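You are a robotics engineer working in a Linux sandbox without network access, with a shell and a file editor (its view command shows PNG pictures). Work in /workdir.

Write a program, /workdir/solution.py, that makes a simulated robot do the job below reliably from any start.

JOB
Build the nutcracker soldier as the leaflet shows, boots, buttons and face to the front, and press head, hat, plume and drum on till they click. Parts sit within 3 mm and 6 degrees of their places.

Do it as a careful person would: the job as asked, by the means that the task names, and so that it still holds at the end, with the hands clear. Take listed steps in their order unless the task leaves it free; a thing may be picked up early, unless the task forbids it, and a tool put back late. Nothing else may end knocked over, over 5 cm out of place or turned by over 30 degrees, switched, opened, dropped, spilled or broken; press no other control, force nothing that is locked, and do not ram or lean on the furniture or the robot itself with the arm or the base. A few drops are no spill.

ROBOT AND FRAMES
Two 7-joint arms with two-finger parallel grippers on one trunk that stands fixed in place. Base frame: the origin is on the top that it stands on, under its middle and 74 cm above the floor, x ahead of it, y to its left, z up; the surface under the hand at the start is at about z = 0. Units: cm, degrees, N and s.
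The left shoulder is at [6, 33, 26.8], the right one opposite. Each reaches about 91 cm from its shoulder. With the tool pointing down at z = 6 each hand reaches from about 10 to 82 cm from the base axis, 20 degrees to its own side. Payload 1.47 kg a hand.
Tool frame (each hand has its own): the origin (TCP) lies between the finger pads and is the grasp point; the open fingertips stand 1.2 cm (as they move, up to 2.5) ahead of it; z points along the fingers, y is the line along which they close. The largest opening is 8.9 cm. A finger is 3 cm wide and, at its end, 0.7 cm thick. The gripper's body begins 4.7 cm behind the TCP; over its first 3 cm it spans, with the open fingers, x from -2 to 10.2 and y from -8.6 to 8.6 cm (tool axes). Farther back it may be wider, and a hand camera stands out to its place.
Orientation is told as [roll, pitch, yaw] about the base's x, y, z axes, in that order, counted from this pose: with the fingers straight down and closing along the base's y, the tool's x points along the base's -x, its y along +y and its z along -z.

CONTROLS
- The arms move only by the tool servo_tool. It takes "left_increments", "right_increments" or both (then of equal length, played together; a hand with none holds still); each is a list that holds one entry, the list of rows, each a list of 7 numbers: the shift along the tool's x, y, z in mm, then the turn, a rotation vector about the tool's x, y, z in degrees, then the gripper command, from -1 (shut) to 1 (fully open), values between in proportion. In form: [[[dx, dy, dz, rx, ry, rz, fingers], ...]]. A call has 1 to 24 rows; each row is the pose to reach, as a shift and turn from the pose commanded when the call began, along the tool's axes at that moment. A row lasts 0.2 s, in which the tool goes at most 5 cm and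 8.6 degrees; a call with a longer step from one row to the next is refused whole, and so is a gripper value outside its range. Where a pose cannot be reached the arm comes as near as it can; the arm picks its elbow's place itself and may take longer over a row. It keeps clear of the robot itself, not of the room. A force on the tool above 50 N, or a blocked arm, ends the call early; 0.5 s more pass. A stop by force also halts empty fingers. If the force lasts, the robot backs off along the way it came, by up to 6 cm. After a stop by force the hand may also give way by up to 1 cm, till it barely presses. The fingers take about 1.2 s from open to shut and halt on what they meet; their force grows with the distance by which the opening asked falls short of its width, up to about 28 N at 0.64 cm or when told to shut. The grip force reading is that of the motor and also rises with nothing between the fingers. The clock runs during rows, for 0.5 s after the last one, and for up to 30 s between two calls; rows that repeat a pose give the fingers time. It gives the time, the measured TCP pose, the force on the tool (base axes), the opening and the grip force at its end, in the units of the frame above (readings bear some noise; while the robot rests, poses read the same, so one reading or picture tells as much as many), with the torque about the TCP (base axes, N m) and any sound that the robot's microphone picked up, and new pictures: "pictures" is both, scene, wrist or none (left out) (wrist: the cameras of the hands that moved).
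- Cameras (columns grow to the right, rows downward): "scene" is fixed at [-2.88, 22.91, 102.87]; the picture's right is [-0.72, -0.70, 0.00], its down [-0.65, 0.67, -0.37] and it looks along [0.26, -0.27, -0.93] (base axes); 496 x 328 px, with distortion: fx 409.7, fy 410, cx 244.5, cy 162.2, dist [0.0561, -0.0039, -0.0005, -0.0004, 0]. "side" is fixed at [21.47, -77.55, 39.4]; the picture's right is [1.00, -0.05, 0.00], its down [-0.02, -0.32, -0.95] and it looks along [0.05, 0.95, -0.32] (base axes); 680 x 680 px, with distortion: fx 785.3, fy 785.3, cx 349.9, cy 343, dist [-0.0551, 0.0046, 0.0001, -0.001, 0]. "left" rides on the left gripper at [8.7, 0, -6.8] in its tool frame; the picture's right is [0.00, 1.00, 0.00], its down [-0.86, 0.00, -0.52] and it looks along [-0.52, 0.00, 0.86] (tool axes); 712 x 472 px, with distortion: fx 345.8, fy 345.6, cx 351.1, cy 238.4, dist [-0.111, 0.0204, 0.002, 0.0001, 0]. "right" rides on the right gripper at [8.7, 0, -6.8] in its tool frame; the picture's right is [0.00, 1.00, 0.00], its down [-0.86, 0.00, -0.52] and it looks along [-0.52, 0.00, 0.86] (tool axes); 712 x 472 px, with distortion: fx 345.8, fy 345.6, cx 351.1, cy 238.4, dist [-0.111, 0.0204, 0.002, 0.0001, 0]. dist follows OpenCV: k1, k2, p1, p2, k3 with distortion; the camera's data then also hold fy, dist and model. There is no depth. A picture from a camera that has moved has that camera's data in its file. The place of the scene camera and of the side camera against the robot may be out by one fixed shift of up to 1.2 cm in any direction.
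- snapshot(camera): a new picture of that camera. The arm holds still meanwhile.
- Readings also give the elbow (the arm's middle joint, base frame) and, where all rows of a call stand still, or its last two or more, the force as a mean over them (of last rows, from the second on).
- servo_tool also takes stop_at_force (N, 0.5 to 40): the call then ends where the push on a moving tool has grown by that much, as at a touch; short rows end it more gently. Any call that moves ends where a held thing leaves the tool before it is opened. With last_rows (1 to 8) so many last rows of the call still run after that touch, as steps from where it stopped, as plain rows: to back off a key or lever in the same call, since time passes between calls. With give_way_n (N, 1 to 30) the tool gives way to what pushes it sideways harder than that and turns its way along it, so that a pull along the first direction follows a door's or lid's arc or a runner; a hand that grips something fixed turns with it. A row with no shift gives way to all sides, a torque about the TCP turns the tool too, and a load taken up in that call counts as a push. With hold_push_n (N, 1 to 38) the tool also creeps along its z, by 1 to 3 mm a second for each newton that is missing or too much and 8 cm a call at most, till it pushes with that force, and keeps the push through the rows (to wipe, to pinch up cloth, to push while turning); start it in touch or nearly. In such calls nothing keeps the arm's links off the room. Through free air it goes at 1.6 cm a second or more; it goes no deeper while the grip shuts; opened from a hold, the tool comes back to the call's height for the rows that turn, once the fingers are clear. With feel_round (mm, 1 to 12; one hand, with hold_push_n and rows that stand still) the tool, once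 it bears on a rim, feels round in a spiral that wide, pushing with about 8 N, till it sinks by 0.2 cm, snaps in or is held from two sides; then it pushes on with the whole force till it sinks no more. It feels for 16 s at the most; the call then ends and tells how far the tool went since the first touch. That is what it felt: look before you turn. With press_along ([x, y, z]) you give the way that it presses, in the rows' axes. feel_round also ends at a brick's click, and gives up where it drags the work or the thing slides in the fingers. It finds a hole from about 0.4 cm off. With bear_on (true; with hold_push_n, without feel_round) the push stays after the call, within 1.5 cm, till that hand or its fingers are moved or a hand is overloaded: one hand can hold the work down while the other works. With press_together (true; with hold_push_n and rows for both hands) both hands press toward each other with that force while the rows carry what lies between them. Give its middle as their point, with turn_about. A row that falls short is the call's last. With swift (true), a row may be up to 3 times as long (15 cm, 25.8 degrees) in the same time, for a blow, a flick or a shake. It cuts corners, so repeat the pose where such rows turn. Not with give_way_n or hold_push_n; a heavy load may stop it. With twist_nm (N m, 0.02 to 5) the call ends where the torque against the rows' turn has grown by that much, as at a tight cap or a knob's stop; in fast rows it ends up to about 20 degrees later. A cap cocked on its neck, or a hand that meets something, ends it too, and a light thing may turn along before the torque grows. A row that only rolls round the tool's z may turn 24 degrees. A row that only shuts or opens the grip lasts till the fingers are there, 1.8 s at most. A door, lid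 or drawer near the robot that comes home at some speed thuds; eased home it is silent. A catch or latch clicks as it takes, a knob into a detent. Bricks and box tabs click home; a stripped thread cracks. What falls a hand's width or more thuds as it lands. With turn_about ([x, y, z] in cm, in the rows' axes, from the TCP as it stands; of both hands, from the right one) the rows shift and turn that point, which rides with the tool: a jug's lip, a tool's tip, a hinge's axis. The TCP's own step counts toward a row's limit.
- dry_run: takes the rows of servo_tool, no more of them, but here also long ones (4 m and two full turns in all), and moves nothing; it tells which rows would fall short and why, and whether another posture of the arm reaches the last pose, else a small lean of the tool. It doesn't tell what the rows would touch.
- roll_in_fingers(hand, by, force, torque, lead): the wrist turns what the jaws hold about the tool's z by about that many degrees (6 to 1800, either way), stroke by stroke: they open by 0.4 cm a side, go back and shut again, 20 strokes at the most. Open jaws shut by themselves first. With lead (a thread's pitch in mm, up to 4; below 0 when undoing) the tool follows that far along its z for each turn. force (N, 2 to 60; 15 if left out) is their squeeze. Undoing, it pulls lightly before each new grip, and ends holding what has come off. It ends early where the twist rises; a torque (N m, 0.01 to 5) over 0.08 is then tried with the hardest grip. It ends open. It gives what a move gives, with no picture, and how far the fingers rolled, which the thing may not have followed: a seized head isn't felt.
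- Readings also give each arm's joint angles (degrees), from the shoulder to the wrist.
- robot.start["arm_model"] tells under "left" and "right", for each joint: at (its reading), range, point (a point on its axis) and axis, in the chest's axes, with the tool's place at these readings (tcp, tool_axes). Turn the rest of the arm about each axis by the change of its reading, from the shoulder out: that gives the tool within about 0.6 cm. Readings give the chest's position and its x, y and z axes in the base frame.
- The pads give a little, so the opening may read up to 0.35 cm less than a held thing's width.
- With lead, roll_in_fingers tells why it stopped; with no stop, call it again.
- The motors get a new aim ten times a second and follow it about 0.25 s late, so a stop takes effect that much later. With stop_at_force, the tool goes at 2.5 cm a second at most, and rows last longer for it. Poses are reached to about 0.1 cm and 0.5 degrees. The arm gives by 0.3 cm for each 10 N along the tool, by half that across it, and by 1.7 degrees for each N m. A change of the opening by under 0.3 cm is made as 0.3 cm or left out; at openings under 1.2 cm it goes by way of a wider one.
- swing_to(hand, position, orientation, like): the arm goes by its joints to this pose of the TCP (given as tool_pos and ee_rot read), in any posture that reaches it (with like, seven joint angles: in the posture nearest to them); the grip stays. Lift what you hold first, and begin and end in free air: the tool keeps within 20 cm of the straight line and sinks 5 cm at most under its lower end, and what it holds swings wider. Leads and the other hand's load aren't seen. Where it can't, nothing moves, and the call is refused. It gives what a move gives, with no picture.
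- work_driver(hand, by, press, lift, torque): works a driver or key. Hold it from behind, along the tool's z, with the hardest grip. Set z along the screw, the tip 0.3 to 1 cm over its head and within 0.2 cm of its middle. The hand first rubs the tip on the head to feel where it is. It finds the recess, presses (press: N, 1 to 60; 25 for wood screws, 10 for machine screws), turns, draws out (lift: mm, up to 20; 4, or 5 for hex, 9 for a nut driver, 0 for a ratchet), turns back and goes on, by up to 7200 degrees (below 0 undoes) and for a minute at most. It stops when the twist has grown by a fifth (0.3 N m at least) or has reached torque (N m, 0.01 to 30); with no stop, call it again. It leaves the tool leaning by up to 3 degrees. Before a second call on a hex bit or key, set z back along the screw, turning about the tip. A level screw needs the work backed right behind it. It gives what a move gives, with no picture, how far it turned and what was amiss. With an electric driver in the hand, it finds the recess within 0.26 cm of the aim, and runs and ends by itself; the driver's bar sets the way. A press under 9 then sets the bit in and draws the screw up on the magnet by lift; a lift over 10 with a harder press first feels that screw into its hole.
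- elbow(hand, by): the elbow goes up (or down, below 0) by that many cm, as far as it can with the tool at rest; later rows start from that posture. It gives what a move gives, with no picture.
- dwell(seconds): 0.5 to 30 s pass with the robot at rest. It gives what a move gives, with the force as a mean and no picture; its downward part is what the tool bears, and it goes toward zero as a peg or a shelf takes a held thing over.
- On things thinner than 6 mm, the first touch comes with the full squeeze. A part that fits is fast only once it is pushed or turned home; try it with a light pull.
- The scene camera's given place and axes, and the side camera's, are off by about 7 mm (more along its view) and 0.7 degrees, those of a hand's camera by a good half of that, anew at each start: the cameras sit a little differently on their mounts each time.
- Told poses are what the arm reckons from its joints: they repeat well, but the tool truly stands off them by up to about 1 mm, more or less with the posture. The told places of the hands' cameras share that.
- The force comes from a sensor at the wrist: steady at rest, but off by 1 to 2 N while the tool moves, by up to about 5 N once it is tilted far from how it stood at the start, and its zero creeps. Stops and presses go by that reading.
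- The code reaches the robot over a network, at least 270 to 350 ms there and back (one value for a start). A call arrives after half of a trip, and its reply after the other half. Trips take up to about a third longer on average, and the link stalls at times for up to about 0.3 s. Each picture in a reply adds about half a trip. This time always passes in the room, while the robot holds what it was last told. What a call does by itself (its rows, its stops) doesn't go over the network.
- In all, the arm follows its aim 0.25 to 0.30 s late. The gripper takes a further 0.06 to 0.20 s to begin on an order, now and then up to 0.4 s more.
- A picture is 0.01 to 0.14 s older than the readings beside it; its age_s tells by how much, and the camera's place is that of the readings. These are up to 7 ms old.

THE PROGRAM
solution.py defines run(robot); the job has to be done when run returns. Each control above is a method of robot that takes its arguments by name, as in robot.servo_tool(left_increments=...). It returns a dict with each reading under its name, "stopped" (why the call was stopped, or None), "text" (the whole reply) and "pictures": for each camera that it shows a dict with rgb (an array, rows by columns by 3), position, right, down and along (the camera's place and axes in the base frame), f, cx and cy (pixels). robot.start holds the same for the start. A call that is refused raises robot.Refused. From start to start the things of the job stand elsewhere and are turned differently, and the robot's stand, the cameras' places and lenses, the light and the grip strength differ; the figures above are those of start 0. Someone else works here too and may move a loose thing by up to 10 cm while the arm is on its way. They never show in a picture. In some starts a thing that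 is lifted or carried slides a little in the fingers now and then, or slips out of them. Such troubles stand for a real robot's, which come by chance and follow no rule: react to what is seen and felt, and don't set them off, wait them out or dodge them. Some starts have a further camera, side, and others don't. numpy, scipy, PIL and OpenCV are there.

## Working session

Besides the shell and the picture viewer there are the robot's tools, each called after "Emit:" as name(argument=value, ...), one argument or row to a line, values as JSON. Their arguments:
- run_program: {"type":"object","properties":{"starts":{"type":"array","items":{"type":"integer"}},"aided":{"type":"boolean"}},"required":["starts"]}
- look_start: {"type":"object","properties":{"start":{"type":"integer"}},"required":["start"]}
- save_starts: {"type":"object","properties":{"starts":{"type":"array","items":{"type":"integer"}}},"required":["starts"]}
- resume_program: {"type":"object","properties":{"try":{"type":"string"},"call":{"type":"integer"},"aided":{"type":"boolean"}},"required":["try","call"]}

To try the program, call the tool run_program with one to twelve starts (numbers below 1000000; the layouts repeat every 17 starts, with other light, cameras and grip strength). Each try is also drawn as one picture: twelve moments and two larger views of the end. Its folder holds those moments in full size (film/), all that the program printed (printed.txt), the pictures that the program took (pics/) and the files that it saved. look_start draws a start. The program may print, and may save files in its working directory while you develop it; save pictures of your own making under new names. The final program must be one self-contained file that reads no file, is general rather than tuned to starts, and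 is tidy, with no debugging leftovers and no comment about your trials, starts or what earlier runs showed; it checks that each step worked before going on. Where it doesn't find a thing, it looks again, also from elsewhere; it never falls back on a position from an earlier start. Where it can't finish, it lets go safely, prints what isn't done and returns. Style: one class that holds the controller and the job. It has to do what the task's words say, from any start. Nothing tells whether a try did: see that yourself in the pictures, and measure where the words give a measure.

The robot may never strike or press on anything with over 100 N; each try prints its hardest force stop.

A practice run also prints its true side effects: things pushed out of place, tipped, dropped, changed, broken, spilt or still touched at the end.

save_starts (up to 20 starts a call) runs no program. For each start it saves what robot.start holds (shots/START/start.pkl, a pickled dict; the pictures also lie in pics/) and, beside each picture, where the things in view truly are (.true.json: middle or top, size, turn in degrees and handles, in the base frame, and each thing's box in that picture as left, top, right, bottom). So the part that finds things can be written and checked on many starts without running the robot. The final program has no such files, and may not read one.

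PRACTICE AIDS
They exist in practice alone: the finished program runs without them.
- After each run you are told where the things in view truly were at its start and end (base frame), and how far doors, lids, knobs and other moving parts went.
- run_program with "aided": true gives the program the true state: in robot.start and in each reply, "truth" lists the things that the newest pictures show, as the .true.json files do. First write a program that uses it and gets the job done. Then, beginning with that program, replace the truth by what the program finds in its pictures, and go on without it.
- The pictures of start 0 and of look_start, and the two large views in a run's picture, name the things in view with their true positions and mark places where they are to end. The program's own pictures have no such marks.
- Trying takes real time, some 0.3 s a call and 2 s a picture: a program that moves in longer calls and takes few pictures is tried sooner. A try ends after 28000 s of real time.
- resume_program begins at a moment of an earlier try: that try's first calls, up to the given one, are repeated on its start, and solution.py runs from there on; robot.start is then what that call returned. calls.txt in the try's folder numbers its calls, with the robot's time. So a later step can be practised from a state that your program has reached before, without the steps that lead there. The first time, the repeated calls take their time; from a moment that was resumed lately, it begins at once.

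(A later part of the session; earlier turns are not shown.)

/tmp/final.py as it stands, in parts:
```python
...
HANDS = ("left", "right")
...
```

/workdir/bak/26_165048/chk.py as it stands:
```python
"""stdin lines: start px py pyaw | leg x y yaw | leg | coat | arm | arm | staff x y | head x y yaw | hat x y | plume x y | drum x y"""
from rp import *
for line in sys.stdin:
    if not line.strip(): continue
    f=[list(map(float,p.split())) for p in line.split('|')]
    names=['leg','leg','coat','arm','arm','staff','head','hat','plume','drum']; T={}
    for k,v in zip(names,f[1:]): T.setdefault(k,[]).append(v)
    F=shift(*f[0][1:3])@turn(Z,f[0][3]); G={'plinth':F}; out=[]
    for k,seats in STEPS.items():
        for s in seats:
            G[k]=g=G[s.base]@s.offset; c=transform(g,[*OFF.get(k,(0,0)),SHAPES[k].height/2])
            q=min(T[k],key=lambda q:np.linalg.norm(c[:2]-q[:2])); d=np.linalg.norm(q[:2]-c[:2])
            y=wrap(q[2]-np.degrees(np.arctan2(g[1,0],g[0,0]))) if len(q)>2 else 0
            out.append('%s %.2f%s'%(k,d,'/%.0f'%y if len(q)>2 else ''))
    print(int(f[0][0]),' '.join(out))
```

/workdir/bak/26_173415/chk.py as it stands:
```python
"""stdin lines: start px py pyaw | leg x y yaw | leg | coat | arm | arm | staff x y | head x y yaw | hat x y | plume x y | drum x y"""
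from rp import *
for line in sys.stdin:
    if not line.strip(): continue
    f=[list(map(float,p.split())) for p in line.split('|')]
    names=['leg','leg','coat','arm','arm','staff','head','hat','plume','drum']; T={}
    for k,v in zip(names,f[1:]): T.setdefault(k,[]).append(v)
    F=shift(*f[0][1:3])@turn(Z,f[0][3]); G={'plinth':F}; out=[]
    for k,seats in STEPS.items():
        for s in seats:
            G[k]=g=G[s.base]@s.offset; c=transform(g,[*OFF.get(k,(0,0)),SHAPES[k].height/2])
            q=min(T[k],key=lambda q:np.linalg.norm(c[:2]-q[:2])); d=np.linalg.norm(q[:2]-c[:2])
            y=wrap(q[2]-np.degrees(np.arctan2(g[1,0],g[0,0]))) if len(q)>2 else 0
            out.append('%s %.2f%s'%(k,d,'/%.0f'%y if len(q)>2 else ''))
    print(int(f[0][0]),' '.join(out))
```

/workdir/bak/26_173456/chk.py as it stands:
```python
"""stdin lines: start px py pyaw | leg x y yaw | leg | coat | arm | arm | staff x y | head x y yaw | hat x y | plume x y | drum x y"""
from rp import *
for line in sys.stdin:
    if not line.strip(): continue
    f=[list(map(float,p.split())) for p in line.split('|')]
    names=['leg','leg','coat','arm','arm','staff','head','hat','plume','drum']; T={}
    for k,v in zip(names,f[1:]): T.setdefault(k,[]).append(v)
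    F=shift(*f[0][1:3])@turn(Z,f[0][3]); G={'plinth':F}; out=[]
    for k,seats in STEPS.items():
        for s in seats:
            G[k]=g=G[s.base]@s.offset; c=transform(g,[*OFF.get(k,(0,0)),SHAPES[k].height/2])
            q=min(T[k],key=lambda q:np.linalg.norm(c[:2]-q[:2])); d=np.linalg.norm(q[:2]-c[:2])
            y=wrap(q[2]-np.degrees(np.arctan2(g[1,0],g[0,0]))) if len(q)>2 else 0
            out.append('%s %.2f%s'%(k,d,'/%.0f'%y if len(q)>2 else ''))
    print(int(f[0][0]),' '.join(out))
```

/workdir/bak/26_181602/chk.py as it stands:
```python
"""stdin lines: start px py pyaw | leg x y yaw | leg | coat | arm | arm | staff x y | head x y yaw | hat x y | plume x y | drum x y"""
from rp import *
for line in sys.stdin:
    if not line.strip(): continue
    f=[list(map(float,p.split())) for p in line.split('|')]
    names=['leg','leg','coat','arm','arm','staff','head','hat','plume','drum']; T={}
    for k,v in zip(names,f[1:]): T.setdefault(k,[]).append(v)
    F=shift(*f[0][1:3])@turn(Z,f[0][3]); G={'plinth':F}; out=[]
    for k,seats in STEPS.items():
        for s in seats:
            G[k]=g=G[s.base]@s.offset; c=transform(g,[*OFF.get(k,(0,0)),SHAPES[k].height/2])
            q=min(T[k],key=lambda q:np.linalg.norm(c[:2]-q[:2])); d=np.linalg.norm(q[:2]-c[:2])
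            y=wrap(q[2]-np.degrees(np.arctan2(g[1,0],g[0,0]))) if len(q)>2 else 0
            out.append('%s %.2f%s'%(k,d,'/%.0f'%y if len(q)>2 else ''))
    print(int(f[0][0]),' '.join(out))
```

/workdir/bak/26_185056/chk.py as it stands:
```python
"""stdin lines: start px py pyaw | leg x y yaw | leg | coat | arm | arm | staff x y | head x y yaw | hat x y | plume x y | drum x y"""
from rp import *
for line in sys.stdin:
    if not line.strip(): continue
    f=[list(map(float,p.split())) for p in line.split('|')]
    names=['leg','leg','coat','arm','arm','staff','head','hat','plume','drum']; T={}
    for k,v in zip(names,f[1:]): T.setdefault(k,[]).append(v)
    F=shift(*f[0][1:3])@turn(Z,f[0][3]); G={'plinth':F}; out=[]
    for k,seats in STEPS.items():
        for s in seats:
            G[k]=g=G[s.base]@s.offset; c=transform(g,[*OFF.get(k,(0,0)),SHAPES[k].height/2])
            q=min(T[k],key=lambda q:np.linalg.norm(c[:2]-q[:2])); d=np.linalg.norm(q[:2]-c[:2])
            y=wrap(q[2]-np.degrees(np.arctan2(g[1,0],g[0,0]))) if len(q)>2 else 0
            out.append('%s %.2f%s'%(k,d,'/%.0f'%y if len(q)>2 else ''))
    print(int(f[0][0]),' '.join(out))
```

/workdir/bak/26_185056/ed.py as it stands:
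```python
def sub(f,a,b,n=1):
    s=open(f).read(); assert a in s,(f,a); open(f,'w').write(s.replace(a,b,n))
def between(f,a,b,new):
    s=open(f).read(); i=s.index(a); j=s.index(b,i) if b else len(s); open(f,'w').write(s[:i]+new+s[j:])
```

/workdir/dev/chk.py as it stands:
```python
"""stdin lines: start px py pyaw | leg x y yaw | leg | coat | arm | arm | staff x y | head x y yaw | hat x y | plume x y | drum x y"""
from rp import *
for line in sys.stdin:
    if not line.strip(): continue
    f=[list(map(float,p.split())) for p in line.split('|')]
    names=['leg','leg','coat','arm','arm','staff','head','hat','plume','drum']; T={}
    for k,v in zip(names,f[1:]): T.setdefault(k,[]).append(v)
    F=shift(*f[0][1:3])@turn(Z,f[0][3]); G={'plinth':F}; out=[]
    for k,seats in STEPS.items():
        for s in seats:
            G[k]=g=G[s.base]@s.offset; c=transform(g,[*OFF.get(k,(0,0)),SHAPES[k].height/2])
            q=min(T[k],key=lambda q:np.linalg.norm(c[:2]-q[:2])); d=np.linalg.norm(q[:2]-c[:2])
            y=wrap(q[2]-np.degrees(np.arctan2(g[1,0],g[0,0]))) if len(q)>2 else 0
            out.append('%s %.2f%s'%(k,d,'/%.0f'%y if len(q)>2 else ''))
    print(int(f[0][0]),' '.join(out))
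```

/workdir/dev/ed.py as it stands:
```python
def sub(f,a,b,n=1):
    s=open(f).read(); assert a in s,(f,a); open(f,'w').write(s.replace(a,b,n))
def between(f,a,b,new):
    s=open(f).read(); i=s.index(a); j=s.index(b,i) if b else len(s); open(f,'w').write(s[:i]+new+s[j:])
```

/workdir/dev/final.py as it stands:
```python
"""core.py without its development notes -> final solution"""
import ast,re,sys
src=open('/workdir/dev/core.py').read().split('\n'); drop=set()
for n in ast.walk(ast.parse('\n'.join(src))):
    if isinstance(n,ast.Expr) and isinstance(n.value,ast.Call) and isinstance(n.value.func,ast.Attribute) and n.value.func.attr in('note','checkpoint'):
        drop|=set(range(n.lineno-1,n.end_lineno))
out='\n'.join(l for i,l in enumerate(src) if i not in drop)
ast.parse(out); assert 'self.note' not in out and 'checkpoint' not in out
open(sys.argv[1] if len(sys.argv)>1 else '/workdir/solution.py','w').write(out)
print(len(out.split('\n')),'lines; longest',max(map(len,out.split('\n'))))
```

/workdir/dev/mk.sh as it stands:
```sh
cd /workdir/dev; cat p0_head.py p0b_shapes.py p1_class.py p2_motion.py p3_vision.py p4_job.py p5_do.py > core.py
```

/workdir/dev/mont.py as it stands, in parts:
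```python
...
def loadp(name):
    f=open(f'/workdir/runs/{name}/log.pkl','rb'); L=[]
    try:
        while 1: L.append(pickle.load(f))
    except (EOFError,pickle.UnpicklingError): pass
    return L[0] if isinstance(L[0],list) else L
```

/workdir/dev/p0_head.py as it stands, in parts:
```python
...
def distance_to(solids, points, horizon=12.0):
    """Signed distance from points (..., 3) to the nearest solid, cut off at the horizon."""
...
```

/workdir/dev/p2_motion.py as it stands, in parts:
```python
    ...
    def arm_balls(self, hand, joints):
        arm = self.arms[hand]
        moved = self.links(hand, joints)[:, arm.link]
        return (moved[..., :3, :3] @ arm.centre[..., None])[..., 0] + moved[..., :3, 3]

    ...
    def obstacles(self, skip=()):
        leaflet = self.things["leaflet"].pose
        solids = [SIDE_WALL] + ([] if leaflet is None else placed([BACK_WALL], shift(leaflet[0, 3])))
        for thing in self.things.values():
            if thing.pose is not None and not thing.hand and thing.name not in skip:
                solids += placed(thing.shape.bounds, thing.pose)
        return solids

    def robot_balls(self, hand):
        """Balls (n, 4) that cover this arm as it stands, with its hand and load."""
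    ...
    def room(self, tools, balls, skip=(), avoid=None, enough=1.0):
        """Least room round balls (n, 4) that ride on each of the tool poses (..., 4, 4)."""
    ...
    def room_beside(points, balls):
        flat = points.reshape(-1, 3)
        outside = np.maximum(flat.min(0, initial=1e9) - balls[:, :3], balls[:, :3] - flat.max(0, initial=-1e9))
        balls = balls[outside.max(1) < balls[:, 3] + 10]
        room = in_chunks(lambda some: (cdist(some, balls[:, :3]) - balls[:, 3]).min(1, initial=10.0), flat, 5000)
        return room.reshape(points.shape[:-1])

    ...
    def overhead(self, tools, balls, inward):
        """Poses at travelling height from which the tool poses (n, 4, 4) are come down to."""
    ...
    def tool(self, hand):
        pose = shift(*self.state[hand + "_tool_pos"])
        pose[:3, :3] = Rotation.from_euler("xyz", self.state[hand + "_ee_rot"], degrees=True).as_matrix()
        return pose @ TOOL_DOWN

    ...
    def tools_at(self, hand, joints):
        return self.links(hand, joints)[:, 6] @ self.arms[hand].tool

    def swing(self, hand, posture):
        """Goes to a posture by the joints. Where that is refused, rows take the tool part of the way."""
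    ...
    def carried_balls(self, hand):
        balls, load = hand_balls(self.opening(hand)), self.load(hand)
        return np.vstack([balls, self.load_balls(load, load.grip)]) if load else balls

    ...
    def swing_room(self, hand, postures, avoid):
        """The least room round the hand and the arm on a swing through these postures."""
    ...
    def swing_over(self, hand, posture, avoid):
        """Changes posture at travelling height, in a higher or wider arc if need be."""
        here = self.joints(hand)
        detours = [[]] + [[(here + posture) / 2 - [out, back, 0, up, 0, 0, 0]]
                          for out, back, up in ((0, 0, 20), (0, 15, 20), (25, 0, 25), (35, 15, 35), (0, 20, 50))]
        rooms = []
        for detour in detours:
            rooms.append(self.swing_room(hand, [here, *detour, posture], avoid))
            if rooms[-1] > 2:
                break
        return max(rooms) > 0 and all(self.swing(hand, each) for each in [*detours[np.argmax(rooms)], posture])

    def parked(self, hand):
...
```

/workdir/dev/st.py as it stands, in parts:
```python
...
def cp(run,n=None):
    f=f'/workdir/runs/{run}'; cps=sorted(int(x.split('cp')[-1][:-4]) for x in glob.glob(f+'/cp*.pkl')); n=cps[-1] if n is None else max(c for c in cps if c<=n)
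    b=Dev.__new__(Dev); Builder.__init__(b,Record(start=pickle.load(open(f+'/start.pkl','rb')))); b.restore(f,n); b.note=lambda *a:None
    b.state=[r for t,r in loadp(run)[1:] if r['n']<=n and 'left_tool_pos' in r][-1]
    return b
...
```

```bash
cd /workdir/dev; export OMP_NUM_THREADS=1 OPENBLAS_NUM_THREADS=1; cat > q66.py <<'E'
from st import *
L=loadp('034_start129')
for t,r in L[1:]:
    if 157<=r['n']<=175: print(r['n'],r['left_tool_pos'],r['left_ee_rot'],r['left_joint angles'],r['stopped'])
b=cp('034_start129',167); h='left'; avoid=b.robot_balls('right')
here=b.joints(h); goal=np.append(PARKED[:6],here[6].clip(-160,160))
ds=[[]] + [[(here + goal) / 2 - [out, back, 0, up, 0, 0, 0]] for out, back, up in ((0, 0, 20), (0, 15, 20), (25, 0, 25), (35, 15, 35), (0, 20, 50))]
print([round(b.swing_room(h,[here,*d,goal],avoid),1) for d in ds])
print(b.overhead(b.tool(h)[None],b.carried_balls(h),0.)[0][:3,3])
joints=np.linspace(here,goal,12); arm=b.arms[h]; tools=b.tools_at(h,joints); c=b.arm_balls(h,joints)[:,arm.link>1]
print(np.round(tools[:,:3,3])); print(b.room(tools,b.carried_balls(h),avoid=avoid,enough=3.)); print((b.room_beside(c,avoid)-arm.radius[arm.link>1]).min(1)); print((distance_to(b.obstacles()+STAND,c)-arm.radius[arm.link>1]).min(1))
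E
python q66.py; sed -n 161,171p p2_motion.py
```

```text
157 [23.0, 61.95, 61.83] [4.8, -1.3, -75.6] [73.6, -6.5, -126.4, 38.3, -1.7, 134.8, 50.2] None
158 [23.0, 61.95, 61.83] [4.8, -1.3, -75.6] [73.6, -6.5, -126.4, 38.3, -1.7, 134.8, 50.2] None
159 [23.0, 61.95, 61.83] [4.8, -1.3, -75.6] [73.6, -6.5, -126.3, 38.3, -1.7, 134.8, 50.2] None
160 [23.0, 61.95, 61.83] [4.8, -1.3, -75.6] [73.6, -6.5, -126.3, 38.3, -1.7, 134.8, 50.2] None
161 [23.0, 61.94, 61.83] [4.8, -1.3, -75.6] [73.6, -6.5, -126.3, 38.3, -1.7, 134.8, 50.2] None
162 [23.01, 61.94, 61.83] [4.8, -1.3, -75.6] [73.6, -6.5, -126.3, 38.3, -1.7, 134.8, 50.2] None
163 [-28.71, 41.36, 51.85] [17.5, -13.3, -20.1] [-60.5, -31.2, -74.9, 62.9, -10.8, 129.0, 23.2] None
164 [-5.73, 25.68, 32.83] [-0.3, -26.7, -22.8] [-141.4, -57.5, -24.1, 137.1, -21.0, 124.2, -0.8] None
165 [-5.69, 25.64, 23.33] [-0.2, -26.7, -22.8] [-143.1, -62.3, -30.5, 153.4, -26.6, 112.5, 0.9] None
166 [-5.7, 25.65, 23.34] [-0.2, -26.7, -22.8] [-143.1, -62.3, -30.5, 153.4, -26.6, 112.5, 0.9] None
167 [-5.68, 25.68, 32.83] [-0.2, -26.6, -22.9] [-141.2, -57.7, -24.1, 137.1, -20.9, 124.3, -0.7] None
168 [-5.68, 25.67, 32.8] [-0.2, -26.7, -22.8] [-141.3, -57.7, -24.2, 137.1, -20.9, 124.3, -0.7] None
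169 [-5.68, 25.67, 32.8] [-0.2, -26.7, -22.8] [-141.3, -57.7, -24.2, 137.1, -20.9, 124.3, -0.7] None
170 [-5.68, 25.67, 32.8] [-0.2, -26.7, -22.8] [-141.3, -57.7, -24.2, 137.1, -20.9, 124.3, -0.7] None
171 [-5.68, 25.67, 32.8] [-0.2, -26.7, -22.8] [-141.3, -57.7, -24.2, 137.1, -20.9, 124.3, -0.7] None
172 [-5.68, 25.67, 32.8] [-0.2, -26.7, -22.8] [-141.3, -57.7, -24.2, 137.1, -20.9, 124.3, -0.7] None
173 [-5.68, 25.67, 32.8] [-0.2, -26.7, -22.8] [-141.3, -57.7, -24.2, 137.1, -20.9, 124.3, -0.7] None
174 [9.27, 15.67, 34.06] [-0.4, -45.0, 123.5] [68.9, -22.1, -1.4, 123.5, 8.4, 122.8, 12.9] None
175 [9.32, 15.69, 15.09] [0.1, -45.2, 123.2] [66.9, -11.4, 1.0, 146.4, 8.1, 89.6, 7.7] None
[np.float64(-1.4), np.float64(-1.2), np.float64(-3.0), np.float64(-0.3), np.float64(-3.6), np.float64(-3.5)]
[-5.68 25.68 32.83]
[[ -6.  26.  33.]
 [-10.  29.  35.]
 [-14.  33.  36.]
 [-16.  39.  37.]
 [-17.  45.  38.]
 [-17.  52.  39.]
 [-13.  59.  41.]
 [ -8.  65.  43.]
 [ -1.  69.  47.]
 [  7.  70.  51.]
 [ 16.  68.  56.]
 [ 23.  62.  62.]]
[ 3.    3.    3.    3.    3.    3.    3.    3.   -0.64 -1.09  2.53  3.  ]
[4.6 4.6 4.6 4.6 4.6 4.6 4.6 4.6 4.6 4.6 4.6 4.6]
[ 6.6   6.6   3.41  4.29  6.6   6.6   6.6   2.82 -0.19  0.99  6.6   6.6 ]
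    def overhead(self, tools, balls, inward):
        """Poses at travelling height from which the tool poses (n, 4, 4) are come down to."""
        lowest = (transform(tools, balls[:, :3])[..., 2] - balls[:, 3]).min(-1)
        rise = np.maximum(TRAVEL_FLOOR - lowest, 0)
        above = tools.copy()
        above[:, 2, 3] += rise
        toward = np.array([30.0, 0.0]) - tools[:, :2, 3]
        above[:, :2, 3] += unit(toward) * np.minimum(
            inward * rise, np.linalg.norm(toward, axis=1))[:, None]
        return above
```

```bash
cd /workdir/dev; export OMP_NUM_THREADS=1 OPENBLAS_NUM_THREADS=1; cat p1_class.py; cat > x3.py <<'E'
from ed import *
sub('p2_motion.py','''        """Changes posture at travelling height, in a higher or wider arc if need be."""
''','''        """Changes posture at travelling height; if need be in a higher or wider arc, or by the way it came."""
''')
sub('p2_motion.py','''        rooms = []
        for detour in detours:
            rooms.append(self.swing_room(hand, [here, *detour, posture], avoid))
            if rooms[-1] > 2:
                break
        return max(rooms) > 0 and all(self.swing(hand, each) for each in [*detours[np.argmax(rooms)], posture])
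''','''        detours, rooms = detours + [self.way_back[hand]], []
        for detour in detours:
            rooms.append(self.swing_room(hand, [here, *detour, posture], avoid))
            if rooms[-1] > 2:
                break
        if max(rooms) <= 0:
            return False
        detour = detours[np.argmax(rooms)]
        self.way_back[hand] = [*detour, here]
        return all(self.swing(hand, each) for each in [*detour, posture])
''')
E
PYTHONPATH=. python x3.py
```

```text
class Builder:
    """The controller of both arms, and the job."""

    def __init__(self, robot):
        self.robot = robot
        self.state = robot.start
        self.arms = {hand: self.read_arm(hand) for hand in HANDS}
        self.asked = {hand: FULL_OPENING for hand in HANDS}
        self.aim = {hand: self.tool(hand) for hand in HANDS}
        self.landings = {hand: 1 for hand in HANDS}
        self.mount = {hand: CAMERA_MOUNT for hand in HANDS}
        self.random = np.random.default_rng(0)
        self.snaps = 0
        self.failures = []
        self.dropped = []
        self.cramped = []
        self.things = {name: Record(name=name, kind=name.split()[-1], shape=SHAPES[name.split()[-1]], pose=None,
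                                    views=[], lost=False, studied=False, hand=None, grip=None, taken=None,
                                    gape=GAPE, gripped=0.0, seat=None, clicked=False, fault=0.0, corrections=0)
                       for name in THINGS}
```

```bash
cd /workdir/dev; export OMP_NUM_THREADS=1 OPENBLAS_NUM_THREADS=1; cat > x3.py <<'E'
from ed import *
sub('p2_motion.py','[*detour, here]','[*detour[::-1], here]')
sub('p1_class.py','''        self.mount = {hand''','''        self.way_back = {hand: [] for hand in HANDS}
        self.mount = {hand''')
E
PYTHONPATH=. python x3.py; sh mk.sh; sh bak.sh; python final.py; wc ../solution.py; awk 'length>120' ../solution.py | wc -l; grep -n "note(\|checkpoint\|truth" ../solution.py | head; cp ../solution.py final_035.py
```

```text
2443 lines; longest 120
  2442  15607 134025 ../solution.py
0
```

Emit:
run_program(
  starts=[135,136,137,138,139,140,141,142,143,144],
  aided=false,
)

```text
start 135: the program ran to its end; ended at 1181 s after 390 calls; force stops 0; side effects: none; picture: runs/035_start135/film.png
truly, at the start (base frame, cm): nutcracker plinth middle [20.3, -2.7, 1.6], turned 157.0 degrees; booted leg middle [19.6, 13.9, 1.0], turned -1.0 degrees; booted leg middle [35.7, 35.7, 1.0], turned 161.0 degrees; soldier coat middle [11.7, 12.1, 3.9], turned -93.0 degrees; soldier arm middle [5.0, 14.3, 3.7], turned -119.0 degrees; soldier arm middle [48.1, 31.7, 3.7], turned 125.0 degrees; gilt staff middle [34.1, 21.1, 8.3], turned -98.0 degrees; soldier head middle [24.5, -14.8, 2.6], turned -125.0 degrees; soldier hat middle [35.3, -10.9, 1.9], turned -75.0 degrees; hat plume middle [34.8, 27.0, 3.2], turned -98.0 degrees; toy drum middle [19.5, -22.2, 1.4], turned -113.0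 degrees; art brush middle [34.0, 53.2, 12.6], turned -72.0 degrees; art brush middle [35.0, 53.8, 12.6], turned -40.0 degrees; nutcracker leaflet middle [52.2, 5.2, 13.3], turned -84.0 degrees; art brush middle [35.5, 55.5, 12.6], turned 8.0 degrees; drying rack middle [27.4, 24.9, 1.2], turned -98.0 degrees
truly, at the end (base frame, cm): nutcracker plinth middle [20.3, -2.8, 1.6], turned 158.0 degrees; booted leg middle [19.1, -2.6, 5.3], turned 157.0 degrees; booted leg middle [21.4, -3.5, 5.3], turned 156.0 degrees; soldier coat middle [20.0, -3.5, 12.7], turned 158.0 degrees; soldier arm middle [17.6, -2.5, 11.6], turned 158.0 degrees; soldier arm middle [22.5, -4.6, 11.6], turned -23.0 degrees; gilt staff middle [26.0, -3.7, 8.2], turned -43.0 degrees; soldier head middle [20.2, -3.3, 17.8], turned 158.0 degrees; soldier hat middle [20.0, -3.5, 20.9], turned 52.0 degrees; hat plume middle [20.0, -3.5, 23.6], turned 56.0 degrees; toy drum middle [17.4, 1.4, 3.2], turned -75.0 degrees
The soldier is built.

start 136: the program ran to its end; ended at 1645 s after 509 calls; force stops 0; side effects: none; picture: runs/035_start136/film.png
truly, at the start (base frame, cm): nutcracker plinth middle [27.9, 0.7, 1.6], turned -99.0 degrees; booted leg middle [27.8, 38.4, 1.1], turned 180.0 degrees; booted leg middle [21.4, 11.7, 4.8], turned -87.0 degrees; soldier coat middle [13.2, -0.2, 3.9], turned -19.0 degrees; soldier arm middle [4.2, 7.6, 3.7], turned 60.0 degrees; soldier arm middle [20.4, 35.2, 0.7], turned -81.0 degrees; gilt staff middle [28.7, 19.1, 8.3], turned -90.0 degrees; soldier head middle [18.4, -24.3, 2.6], turned -114.0 degrees; soldier hat middle [13.3, -13.8, 1.9], turned -120.0 degrees; hat plume middle [28.5, 25.0, 3.2], turned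 -90.0 degrees; toy drum middle [35.1, -27.6, 1.4], turned -72.0 degrees; nutcracker leaflet middle [50.3, 3.5, 13.3], turned -91.0 degrees; drying rack middle [21.5, 22.0, 1.2], turned -90.0 degrees; art brush middle [29.0, 48.2, 12.6], turned -72.0 degrees; art brush middle [30.0, 48.8, 12.6], turned -40.0 degrees; art brush middle [30.5, 50.5, 12.6], turned 8.0 degrees
truly, at the end (base frame, cm): nutcracker plinth middle [28.0, 0.7, 1.6], turned -99.0 degrees; booted leg middle [28.0, -0.6, 5.3], turned -98.0 degrees; booted leg middle [28.4, 1.9, 5.3], turned -99.0 degrees; soldier coat middle [28.8, 0.6, 12.7], turned -99.0 degrees; soldier arm middle [29.2, 3.3, 11.6], turned 83.0 degrees; soldier arm middle [28.4, -2.0, 11.6], turned -100.0 degrees; gilt staff middle [27.6, 6.4, 8.2], turned 36.0 degrees; soldier head middle [28.5, 0.7, 17.8], turned -99.0 degrees; soldier hat middle [28.8, 0.6, 20.9], turned 125.0 degrees; hat plume middle [28.8, 0.6, 23.6], turned -174.0 degrees; toy drum middle [24.5, -3.1, 3.2], turned 8.0 degrees
The soldier is built.

start 137: the program ran to its end; ended at 1099 s after 370 calls; force stops 0; side effects: none; picture: runs/035_start137/film.png
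truly, at the start (base frame, cm): nutcracker plinth middle [38.7, -1.9, 1.6], turned -80.0 degrees; booted leg middle [46.2, 21.0, 1.1], turned 170.0 degrees; booted leg middle [18.6, 22.6, 4.8], turned -32.0 degrees; soldier coat middle [13.8, 5.1, 3.9], turned -91.0 degrees; soldier arm middle [21.7, 6.0, 3.7], turned 104.0 degrees; soldier arm middle [29.1, 38.7, 3.7], turned 48.0 degrees; gilt staff middle [42.2, 25.1, 8.3], turned -88.0 degrees; soldier head middle [25.3, -11.0, 1.9], turned -147.0 degrees; soldier hat middle [40.5, -14.4, 1.9], turned -161.0 degrees; hat plume middle [41.8, 30.9, 3.2], turned -88.0 degrees; toy drum middle [29.6, -22.5, 1.4], turned -117.0 degrees; drying rack middle [34.9, 27.7, 1.2], turned -88.0 degrees; nutcracker leaflet middle [57.6, 7.2, 13.3], turned -89.0 degrees; art brush middle [39.0, 53.2, 12.6], turned -72.0 degrees; art brush middle [40.0, 53.8, 12.6], turned -40.0 degrees; wood stain tin middle [36.5, -44.0, 5.9], turned -105.0 degrees
truly, at the end (base frame, cm): nutcracker plinth middle [38.8, -2.0, 1.6], turned -80.0 degrees; booted leg middle [39.3, -3.1, 5.3], turned -81.0 degrees; booted leg middle [38.8, -0.7, 5.3], turned -79.0 degrees; soldier coat middle [39.6, -1.8, 12.7], turned -79.0 degrees; soldier arm middle [39.1, 0.9, 11.6], turned 100.0 degrees; soldier arm middle [40.1, -4.5, 11.6], turned -80.0 degrees; gilt staff middle [36.6, 3.4, 8.2], turned 175.0 degrees; soldier head middle [39.3, -1.9, 17.8], turned -79.0 degrees; soldier hat middle [39.6, -1.8, 20.9], turned -90.0 degrees; hat plume middle [39.6, -1.8, 23.6], turned 40.0 degrees; toy drum middle [36.8, -6.7, 3.2], turned -48.0 degrees
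The soldier is built.

start 138: the program ran to its end; ended at 1090 s after 381 calls; force stops 0; side effects: none; picture: runs/035_start138/film.png
truly, at the start (base frame, cm): nutcracker plinth middle [29.4, 5.1, 1.6], turned -149.0 degrees; booted leg middle [26.0, 45.7, 1.1], turned -149.0 degrees; booted leg middle [41.8, 41.3, 4.8], turned 42.0 degrees; soldier coat middle [23.9, -10.2, 3.9], turned -62.0 degrees; soldier arm middle [31.9, 18.0, 3.7], turned 148.0 degrees; soldier arm middle [37.7, 17.7, 3.7], turned 126.0 degrees; gilt staff middle [36.4, 28.6, 8.3], turned -82.0 degrees; soldier head middle [19.0, -18.7, 1.9], turned 132.0 degrees; soldier hat middle [34.8, -7.4, 1.9], turned -107.0 degrees; hat plume middle [35.4, 34.4, 3.2], turned -82.0 degrees; toy drum middle [39.5, -19.7, 1.4], turned -129.0 degrees; art brush middle [39.0, 58.2, 12.6], turned -72.0 degrees; art brush middle [40.0, 58.8, 12.6], turned -40.0 degrees; art brush middle [40.5, 60.5, 12.6], turned 8.0 degrees; art brush middle [39.8, 61.5, 12.5], turned 5.0 degrees; nutcracker leaflet middle [59.4, -0.8, 13.3], turned -87.0 degrees
truly, at the end (base frame, cm): nutcracker plinth middle [29.3, 5.0, 1.6], turned -148.0 degrees; booted leg middle [30.5, 5.5, 5.3], turned -147.0 degrees; booted leg middle [28.3, 4.1, 5.3], turned -148.0 degrees; soldier coat middle [29.7, 4.3, 12.7], turned -149.0 degrees; soldier arm middle [27.4, 2.9, 11.6], turned -149.0 degrees; soldier arm middle [32.0, 5.7, 11.6], turned 28.0 degrees; gilt staff middle [33.4, 9.0, 8.2], turned 94.0 degrees; soldier head middle [29.5, 4.6, 17.8], turned -148.0 degrees; soldier hat middle [29.7, 4.3, 20.9], turned 134.0 degrees; hat plume middle [29.7, 4.3, 23.6], turned -174.0 degrees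; toy drum middle [24.1, 5.1, 3.2], turned -19.0 degrees
The soldier is built.

start 139: the program ran to its end; ended at 1261 s after 444 calls; force stops 0; side effects: none; picture: runs/035_start139/film.png
truly, at the start (base frame, cm): nutcracker plinth middle [34.3, 11.5, 1.6], turned 119.0 degrees; booted leg middle [45.9, 28.8, 1.1], turned -124.0 degrees; booted leg middle [29.0, 27.7, 4.8], turned 74.0 degrees; soldier coat middle [19.9, -18.1, 3.9], turned -44.0 degrees; soldier arm middle [46.7, 51.1, 3.7], turned 119.0 degrees; soldier arm middle [48.4, 45.0, 3.7], turned -19.0 degrees; gilt staff middle [41.8, 35.6, 8.3], turned -91.0 degrees; soldier head middle [25.2, -5.8, 1.9], turned 70.0 degrees; soldier hat middle [42.6, -3.8, 1.9], turned 138.0 degrees; hat plume middle [41.8, 41.5, 3.2], turned -91.0 degrees; toy drum middle [35.9, -16.7, 1.4], turned 6.0 degrees; nutcracker leaflet middle [64.1, 15.8, 13.3], turned -90.0 degrees; art brush middle [44.0, 63.2, 12.6], turned -72.0 degrees; art brush middle [45.0, 63.8, 12.6], turned -40.0 degrees; art brush middle [45.5, 65.5, 12.6], turned 8.0 degrees; art brush middle [44.8, 66.5, 12.5], turned 5.0 degrees
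truly, at the end (base frame, cm): nutcracker plinth middle [34.5, 11.3, 1.6], turned 119.0 degrees; booted leg middle [34.9, 10.1, 5.3], turned 117.0 degrees; booted leg middle [33.7, 12.3, 5.3], turned 119.0 degrees; soldier coat middle [33.8, 11.0, 12.7], turned 119.0 degrees; soldier arm middle [35.1, 8.7, 11.6], turned -63.0 degrees; soldier arm middle [32.5, 13.3, 11.6], turned 118.0 degrees; gilt staff middle [38.2, 7.0, 8.2], turned -115.0 degrees; soldier head middle [34.0, 11.1, 17.8], turned 120.0 degrees; soldier hat middle [33.8, 11.0, 20.9], turned -147.0 degrees; hat plume middle [33.8, 11.0, 23.6], turned 89.0 degrees; toy drum middle [34.9, 16.5, 3.2], turned 65.0 degrees
The soldier is built.

start 140: the program ran to its end; ended at 1124 s after 390 calls; force stops 0; side effects: none; picture: runs/035_start140/film.png
truly, at the start (base frame, cm): nutcracker plinth middle [31.6, -3.6, 1.6], turned -79.0 degrees; booted leg middle [26.4, 11.3, 1.0], turned 36.0 degrees; booted leg middle [18.1, -10.6, 4.8], turned -72.0 degrees; soldier coat middle [5.6, -10.5, 3.9], turned 127.0 degrees; soldier arm middle [20.3, 35.3, 3.7], turned 57.0 degrees; soldier arm middle [11.2, 20.7, 3.7], turned -139.0 degrees; gilt staff middle [34.3, 21.2, 8.3], turned -85.0 degrees; soldier head middle [13.4, -21.9, 2.6], turned -58.0 degrees; soldier hat middle [29.8, -16.7, 1.9], turned -145.0 degrees; hat plume middle [33.7, 27.1, 3.2], turned -85.0 degrees; toy drum middle [26.1, -31.9, 1.4], turned -174.0 degrees; nutcracker leaflet middle [52.3, -3.5, 13.3], turned -98.0 degrees; drying rack middle [27.0, 23.5, 1.2], turned -85.0 degrees; wood stain tin middle [31.5, -49.0, 5.9], turned -105.0 degrees; art brush middle [34.0, 48.2, 12.6], turned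 -72.0 degrees; art brush middle [35.0, 48.8, 12.6], turned -40.0 degrees
truly, at the end (base frame, cm): nutcracker plinth middle [31.7, -3.8, 1.6], turned -77.0 degrees; booted leg middle [32.3, -5.0, 5.3], turned -79.0 degrees; booted leg middle [31.7, -2.5, 5.3], turned -79.0 degrees; soldier coat middle [32.5, -3.7, 12.7], turned -77.0 degrees; soldier arm middle [33.1, -6.3, 11.6], turned -78.0 degrees; soldier arm middle [32.1, -1.0, 11.6], turned 102.0 degrees; gilt staff middle [29.3, 1.3, 8.2], turned -179.0 degrees; soldier head middle [32.3, -3.7, 17.8], turned -77.0 degrees; soldier hat middle [32.5, -3.7, 20.9], turned -149.0 degrees; hat plume middle [32.5, -3.7, 23.6], turned -167.0 degrees; toy drum middle [29.9, -8.6, 3.2], turned -72.0 degrees
The soldier is built.

start 141: the program ran to its end; ended at 907 s after 314 calls; force stops 0; side effects: none; picture: runs/035_start141/film.png
truly, at the start (base frame, cm): nutcracker plinth middle [35.5, -1.6, 1.6], turned -51.0 degrees; booted leg middle [18.5, 26.1, 2.3], turned 108.0 degrees; booted leg middle [45.1, 18.5, 4.8], turned 63.0 degrees; soldier coat middle [31.8, -35.5, 3.9], turned -39.0 degrees; soldier arm middle [15.0, 4.2, 3.7], turned -111.0 degrees; soldier arm middle [17.7, 17.1, 3.7], turned -109.0 degrees; gilt staff middle [38.1, 22.3, 8.3], turned -90.0 degrees; soldier head middle [24.2, -16.5, 2.6], turned -78.0 degrees; soldier hat middle [21.1, -6.4, 1.9], turned -91.0 degrees; hat plume middle [38.2, 28.3, 3.2], turned -90.0 degrees; toy drum middle [36.0, -18.3, 1.4], turned -80.0 degrees; art brush middle [39.0, 48.2, 12.6], turned -72.0 degrees; drying rack middle [31.1, 25.4, 1.2], turned -90.0 degrees; art brush middle [40.0, 48.8, 12.6], turned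 -40.0 degrees; art brush middle [40.5, 50.5, 12.6], turned 8.0 degrees; art brush middle [39.8, 51.5, 12.5], turned 5.0 degrees
truly, at the end (base frame, cm): nutcracker plinth middle [35.5, -1.4, 1.6], turned -50.0 degrees; booted leg middle [36.5, -2.2, 5.3], turned -50.0 degrees; booted leg middle [34.9, -0.3, 5.3], turned -50.0 degrees; soldier coat middle [36.1, -0.9, 12.7], turned -51.0 degrees; soldier arm middle [37.8, -3.0, 11.6], turned -52.0 degrees; soldier arm middle [34.4, 1.1, 11.6], turned 129.0 degrees; gilt staff middle [31.0, 2.2, 8.2], turned 123.0 degrees; soldier head middle [35.9, -1.1, 17.8], turned -51.0 degrees; soldier hat middle [36.1, -0.9, 20.9], turned -111.0 degrees; hat plume middle [36.1, -0.9, 23.6], turned -170.0 degrees; toy drum middle [36.1, -6.5, 3.2], turned -72.0 degrees
The soldier is built.

start 142: the program ran to its end; ended at 1446 s after 516 calls; force stops 0; side effects: none; picture: runs/035_start142/film.png
truly, at the start (base frame, cm): nutcracker plinth middle [21.9, 6.6, 1.6], turned -43.0 degrees; booted leg middle [3.0, 10.1, 1.1], turned -59.0 degrees; booted leg middle [9.1, 22.6, 4.8], turned 51.0 degrees; soldier coat middle [-1.7, -13.6, 3.9], turned 137.0 degrees; soldier arm middle [39.3, 26.9, 3.7], turned -100.0 degrees; soldier arm middle [14.1, -10.5, 3.7], turned 150.0 degrees; gilt staff middle [30.7, 22.8, 8.3], turned -92.0 degrees; soldier head middle [16.8, -27.1, 1.9], turned -103.0 degrees; soldier hat middle [27.1, -7.2, 1.9], turned 5.0 degrees; hat plume middle [30.8, 28.7, 3.2], turned -92.0 degrees; toy drum middle [25.8, -22.4, 1.4], turned -103.0 degrees; art brush middle [30.0, 48.8, 12.6], turned -40.0 degrees; art brush middle [30.5, 50.5, 12.6], turned 8.0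 degrees; art brush middle [29.0, 48.2, 12.6], turned -72.0 degrees; art brush middle [29.8, 51.5, 12.5], turned 5.0 degrees; nutcracker leaflet middle [50.2, -0.8, 13.3], turned -89.0 degrees
truly, at the end (base frame, cm): nutcracker plinth middle [21.9, 6.6, 1.6], turned -43.0 degrees; booted leg middle [23.1, 6.0, 5.3], turned -40.0 degrees; booted leg middle [21.2, 7.7, 5.3], turned -41.0 degrees; soldier coat middle [22.5, 7.2, 12.7], turned -43.0 degrees; soldier arm middle [20.6, 9.0, 11.6], turned 135.0 degrees; soldier arm middle [24.4, 5.4, 11.6], turned -42.0 degrees; gilt staff middle [17.0, 9.6, 8.2], turned 129.0 degrees; soldier head middle [22.3, 7.0, 17.8], turned -44.0 degrees; soldier hat middle [22.5, 7.2, 20.9], turned -24.0 degrees; hat plume middle [22.5, 7.2, 23.6], turned -178.0 degrees; toy drum middle [23.2, 1.7, 3.2], turned -177.0 degrees
The soldier is built.

start 143: the program ran to its end; ended at 1140 s after 374 calls; force stops 0; side effects: none; picture: runs/035_start143/film.png
truly, at the start (base frame, cm): nutcracker plinth middle [32.6, -1.9, 1.6], turned -59.0 degrees; booted leg middle [53.6, 24.4, 1.5], turned -86.0 degrees; booted leg middle [41.9, 12.5, 4.8], turned 40.0 degrees; soldier coat middle [11.5, -20.6, 3.9], turned 179.0 degrees; soldier arm middle [22.7, 13.2, 3.7], turned -65.0 degrees; soldier arm middle [19.9, 4.5, 3.7], turned -151.0 degrees; gilt staff middle [42.2, 24.7, 8.3], turned -81.0 degrees; soldier head middle [20.8, -21.1, 1.9], turned 167.0 degrees; soldier hat middle [42.6, -15.8, 1.9], turned -72.0 degrees; hat plume middle [41.1, 30.5, 3.2], turned -81.0 degrees; toy drum middle [34.4, -21.1, 1.4], turned 66.0 degrees; drying rack middle [34.7, 26.4, 1.2], turned -81.0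 degrees; nutcracker leaflet middle [58.8, -4.6, 13.3], turned -91.0 degrees; art brush middle [39.0, 48.2, 12.6], turned -72.0 degrees; art brush middle [40.0, 48.8, 12.6], turned -40.0 degrees; art brush middle [40.5, 50.5, 12.6], turned 8.0 degrees
truly, at the end (base frame, cm): nutcracker plinth middle [32.6, -2.0, 1.6], turned -58.0 degrees; booted leg middle [33.5, -2.9, 5.3], turned -59.0 degrees; booted leg middle [32.2, -0.8, 5.3], turned -57.0 degrees; soldier coat middle [33.3, -1.6, 12.7], turned -58.0 degrees; soldier arm middle [31.9, 0.7, 11.6], turned 124.0 degrees; soldier arm middle [34.8, -3.8, 11.6], turned -58.0 degrees; gilt staff middle [28.5, 2.0, 8.2], turned -150.0 degrees; soldier head middle [33.1, -1.7, 17.8], turned -58.0 degrees; soldier hat middle [33.3, -1.6, 20.9], turned -10.0 degrees; hat plume middle [33.3, -1.6, 23.6], turned 152.0 degrees; toy drum middle [32.5, -7.1, 3.2], turned 98.0 degrees
The soldier is built.

start 144: the program ran to its end; ended at 1315 s after 434 calls; force stops 0; side effects: none; picture: runs/035_start144/film.png
truly, at the start (base frame, cm): nutcracker plinth middle [34.9, 0.6, 1.6], turned -21.0 degrees; booted leg middle [16.6, 32.3, 1.0], turned -41.0 degrees; booted leg middle [23.5, 11.1, 1.4], turned 141.0 degrees; soldier coat middle [9.9, -16.9, 3.9], turned 149.0 degrees; soldier arm middle [44.2, 12.5, 3.7], turned -151.0 degrees; soldier arm middle [14.4, 2.8, 3.7], turned 0.0 degrees; gilt staff middle [38.7, 19.1, 8.3], turned -90.0 degrees; soldier head middle [26.8, -24.4, 1.9], turned -138.0 degrees; soldier hat middle [32.8, -12.6, 1.9], turned -58.0 degrees; hat plume middle [38.5, 25.0, 3.2], turned -90.0 degrees; toy drum middle [44.0, -22.0, 1.4], turned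 -97.0 degrees; nutcracker leaflet middle [60.7, -1.0, 13.3], turned -90.0 degrees; art brush middle [39.0, 48.2, 12.6], turned -72.0 degrees; drying rack middle [31.5, 22.0, 1.2], turned -90.0 degrees; art brush middle [40.0, 48.8, 12.6], turned -40.0 degrees; art brush middle [40.5, 50.5, 12.6], turned 8.0 degrees
truly, at the end (base frame, cm): nutcracker plinth middle [35.0, 0.7, 1.6], turned -20.0 degrees; booted leg middle [33.9, 1.4, 5.3], turned -20.0 degrees; booted leg middle [36.3, 0.5, 5.3], turned -19.0 degrees; soldier coat middle [35.3, 1.5, 12.7], turned -21.0 degrees; soldier arm middle [32.7, 2.4, 11.6], turned 160.0 degrees; soldier arm middle [37.8, 0.6, 11.6], turned -21.0 degrees; gilt staff middle [29.3, 1.5, 8.2], turned 156.0 degrees; soldier head middle [35.2, 1.2, 17.8], turned -21.0 degrees; soldier hat middle [35.3, 1.5, 20.9], turned -79.0 degrees; hat plume middle [35.3, 1.5, 23.6], turned 84.0 degrees; toy drum middle [38.0, -3.4, 3.2], turned -28.0 degrees
The soldier is built.
```

```bash
cd /workdir/dev; python chk.py <<'E'
135 20.3 -2.8 158|19.1 -2.6 157|21.4 -3.5 156|20.0 -3.5 158|17.6 -2.5 158|22.5 -4.6 -23|26.0 -3.7|20.2 -3.3 158|20.0 -3.5|20.0 -3.5|17.4 1.4
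136 28.0 0.7 -99|28.0 -0.6 -98|28.4 1.9 -99|28.8 0.6 -99|29.2 3.3 83|28.4 -2.0 -100|27.6 6.4|28.5 0.7 -99|28.8 0.6|28.8 0.6|24.5 -3.1
137 38.8 -2.0 -80|39.3 -3.1 -81|38.8 -0.7 -79|39.6 -1.8 -79|39.1 0.9 100|40.1 -4.5 -80|36.6 3.4|39.3 -1.9 -79|39.6 -1.8|39.6 -1.8|36.8 -6.7
138 29.3 5.0 -148|30.5 5.5 -147|28.3 4.1 -148|29.7 4.3 -149|27.4 2.9 -149|32.0 5.7 28|33.4 9.0|29.5 4.6 -148|29.7 4.3|29.7 4.3|24.1 5.1
139 34.5 11.3 119|34.9 10.1 117|33.7 12.3 119|33.8 11.0 119|35.1 8.7 -63|32.5 13.3 118|38.2 7.0|34.0 11.1 120|33.8 11.0|33.8 11.0|34.9 16.5
140 31.7 -3.8 -77|32.3 -5.0 -79|31.7 -2.5 -79|32.5 -3.7 -77|33.1 -6.3 -78|32.1 -1.0 102|29.3 1.3|32.3 -3.7 -77|32.5 -3.7|32.5 -3.7|29.9 -8.6
141 35.5 -1.4 -50|36.5 -2.2 -50|34.9 -0.3 -50|36.1 -0.9 -51|37.8 -3.0 -52|34.4 1.1 129|31.0 2.2|35.9 -1.1 -51|36.1 -0.9|36.1 -0.9|36.1 -6.5
142 21.9 6.6 -43|23.1 6.0 -40|21.2 7.7 -41|22.5 7.2 -43|20.6 9.0 135|24.4 5.4 -42|17.0 9.6|22.3 7.0 -44|22.5 7.2|22.5 7.2|23.2 1.7
143 32.6 -2.0 -58|33.5 -2.9 -59|32.2 -0.8 -57|33.3 -1.6 -58|31.9 0.7 124|34.8 -3.8 -58|28.5 2.0|33.1 -1.7 -58|33.3 -1.6|33.3 -1.6|32.5 -7.1
144 35.0 0.7 -20|33.9 1.4 -20|36.3 0.5 -19|35.3 1.5 -21|32.7 2.4 160|37.8 0.6 -21|29.3 1.5|35.2 1.2 -21|35.3 1.5|35.3 1.5|38.0 -3.4
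E
ls ../runs/035_start136; head -30 ../runs/035_start136/calls.txt
```

```text
135 leg 0.07/-1 leg 0.07/-2 coat 0.04/0 arm 0.07/0 arm 0.09/-1 head 0.11/0 hat 0.04 plume 0.04 staff 0.10 drum 0.04
136 leg 0.10/1 leg 0.09/0 coat 0.03/0 arm 0.04/-1 arm 0.12/2 head 0.10/0 hat 0.03 plume 0.03 staff 0.09 drum 0.06
137 leg 0.08/-1 leg 0.08/1 coat 0.06/1 arm 0.07/0 arm 0.16/0 head 0.05/1 hat 0.06 plume 0.06 staff 0.10 drum 0.02
138 leg 0.10/0 leg 0.09/1 coat 0.03/-1 arm 0.09/-1 arm 0.04/-4 head 0.12/0 hat 0.03 plume 0.03 staff 0.02 drum 0.07
139 leg 0.09/0 leg 0.07/-2 coat 0.09/0 arm 0.08/-1 arm 0.10/-2 head 0.07/1 hat 0.09 plume 0.09 staff 0.07 drum 0.09
140 leg 0.06/-2 leg 0.02/-2 coat 0.08/0 arm 0.11/-1 arm 0.22/-1 head 0.06/0 hat 0.08 plume 0.08 staff 0.09 drum 0.04
141 leg 0.05/0 leg 0.06/0 coat 0.02/-1 arm 0.09/-2 arm 0.04/-1 head 0.07/-1 hat 0.02 plume 0.02 staff 0.08 drum 0.02
142 leg 0.09/3 leg 0.03/2 coat 0.06/0 arm 0.03/1 arm 0.09/-2 head 0.02/-1 hat 0.06 plume 0.06 staff 0.06 drum 0.10
143 leg 0.02/-1 leg 0.02/1 coat 0.03/0 arm 0.12/0 arm 0.04/2 head 0.03/0 hat 0.03 plume 0.03 staff 0.16 drum 0.03
144 leg 0.06/1 leg 0.03/0 coat 0.05/-1 arm 0.07/-1 arm 0.10/0 head 0.03/-1 hat 0.05 plume 0.05 staff 0.03 drum 0.08
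calls.txt
film
film.png
pics
printed.txt
solution.py
1 1.4 s servo_tool
2 2.9 s servo_tool
3 5.8 s swing_to
4 7.6 s servo_tool
5 11.5 s servo_tool
6 15.4 s servo_tool
7 19.3 s servo_tool
8 23.4 s swing_to
9 26.9 s swing_to
10 28.3 s servo_tool
11 32.1 s servo_tool
12 36.0 s servo_tool
13 39.9 s servo_tool
14 57.8 s swing_to
15 63.0 s swing_to
16 65.3 s servo_tool
17 71.3 s servo_tool
18 73.0 s servo_tool
19 78.5 s servo_tool
20 81.2 s servo_tool
21 85.2 s swing_to
22 90.3 s swing_to
23 92.6 s servo_tool
24 98.6 s servo_tool
25 100.3 s servo_tool
26 103.4 s servo_tool
27 108.9 s swing_to
28 111.0 s servo_tool
29 131.6 s servo_tool
30 135.2 s servo_tool
```

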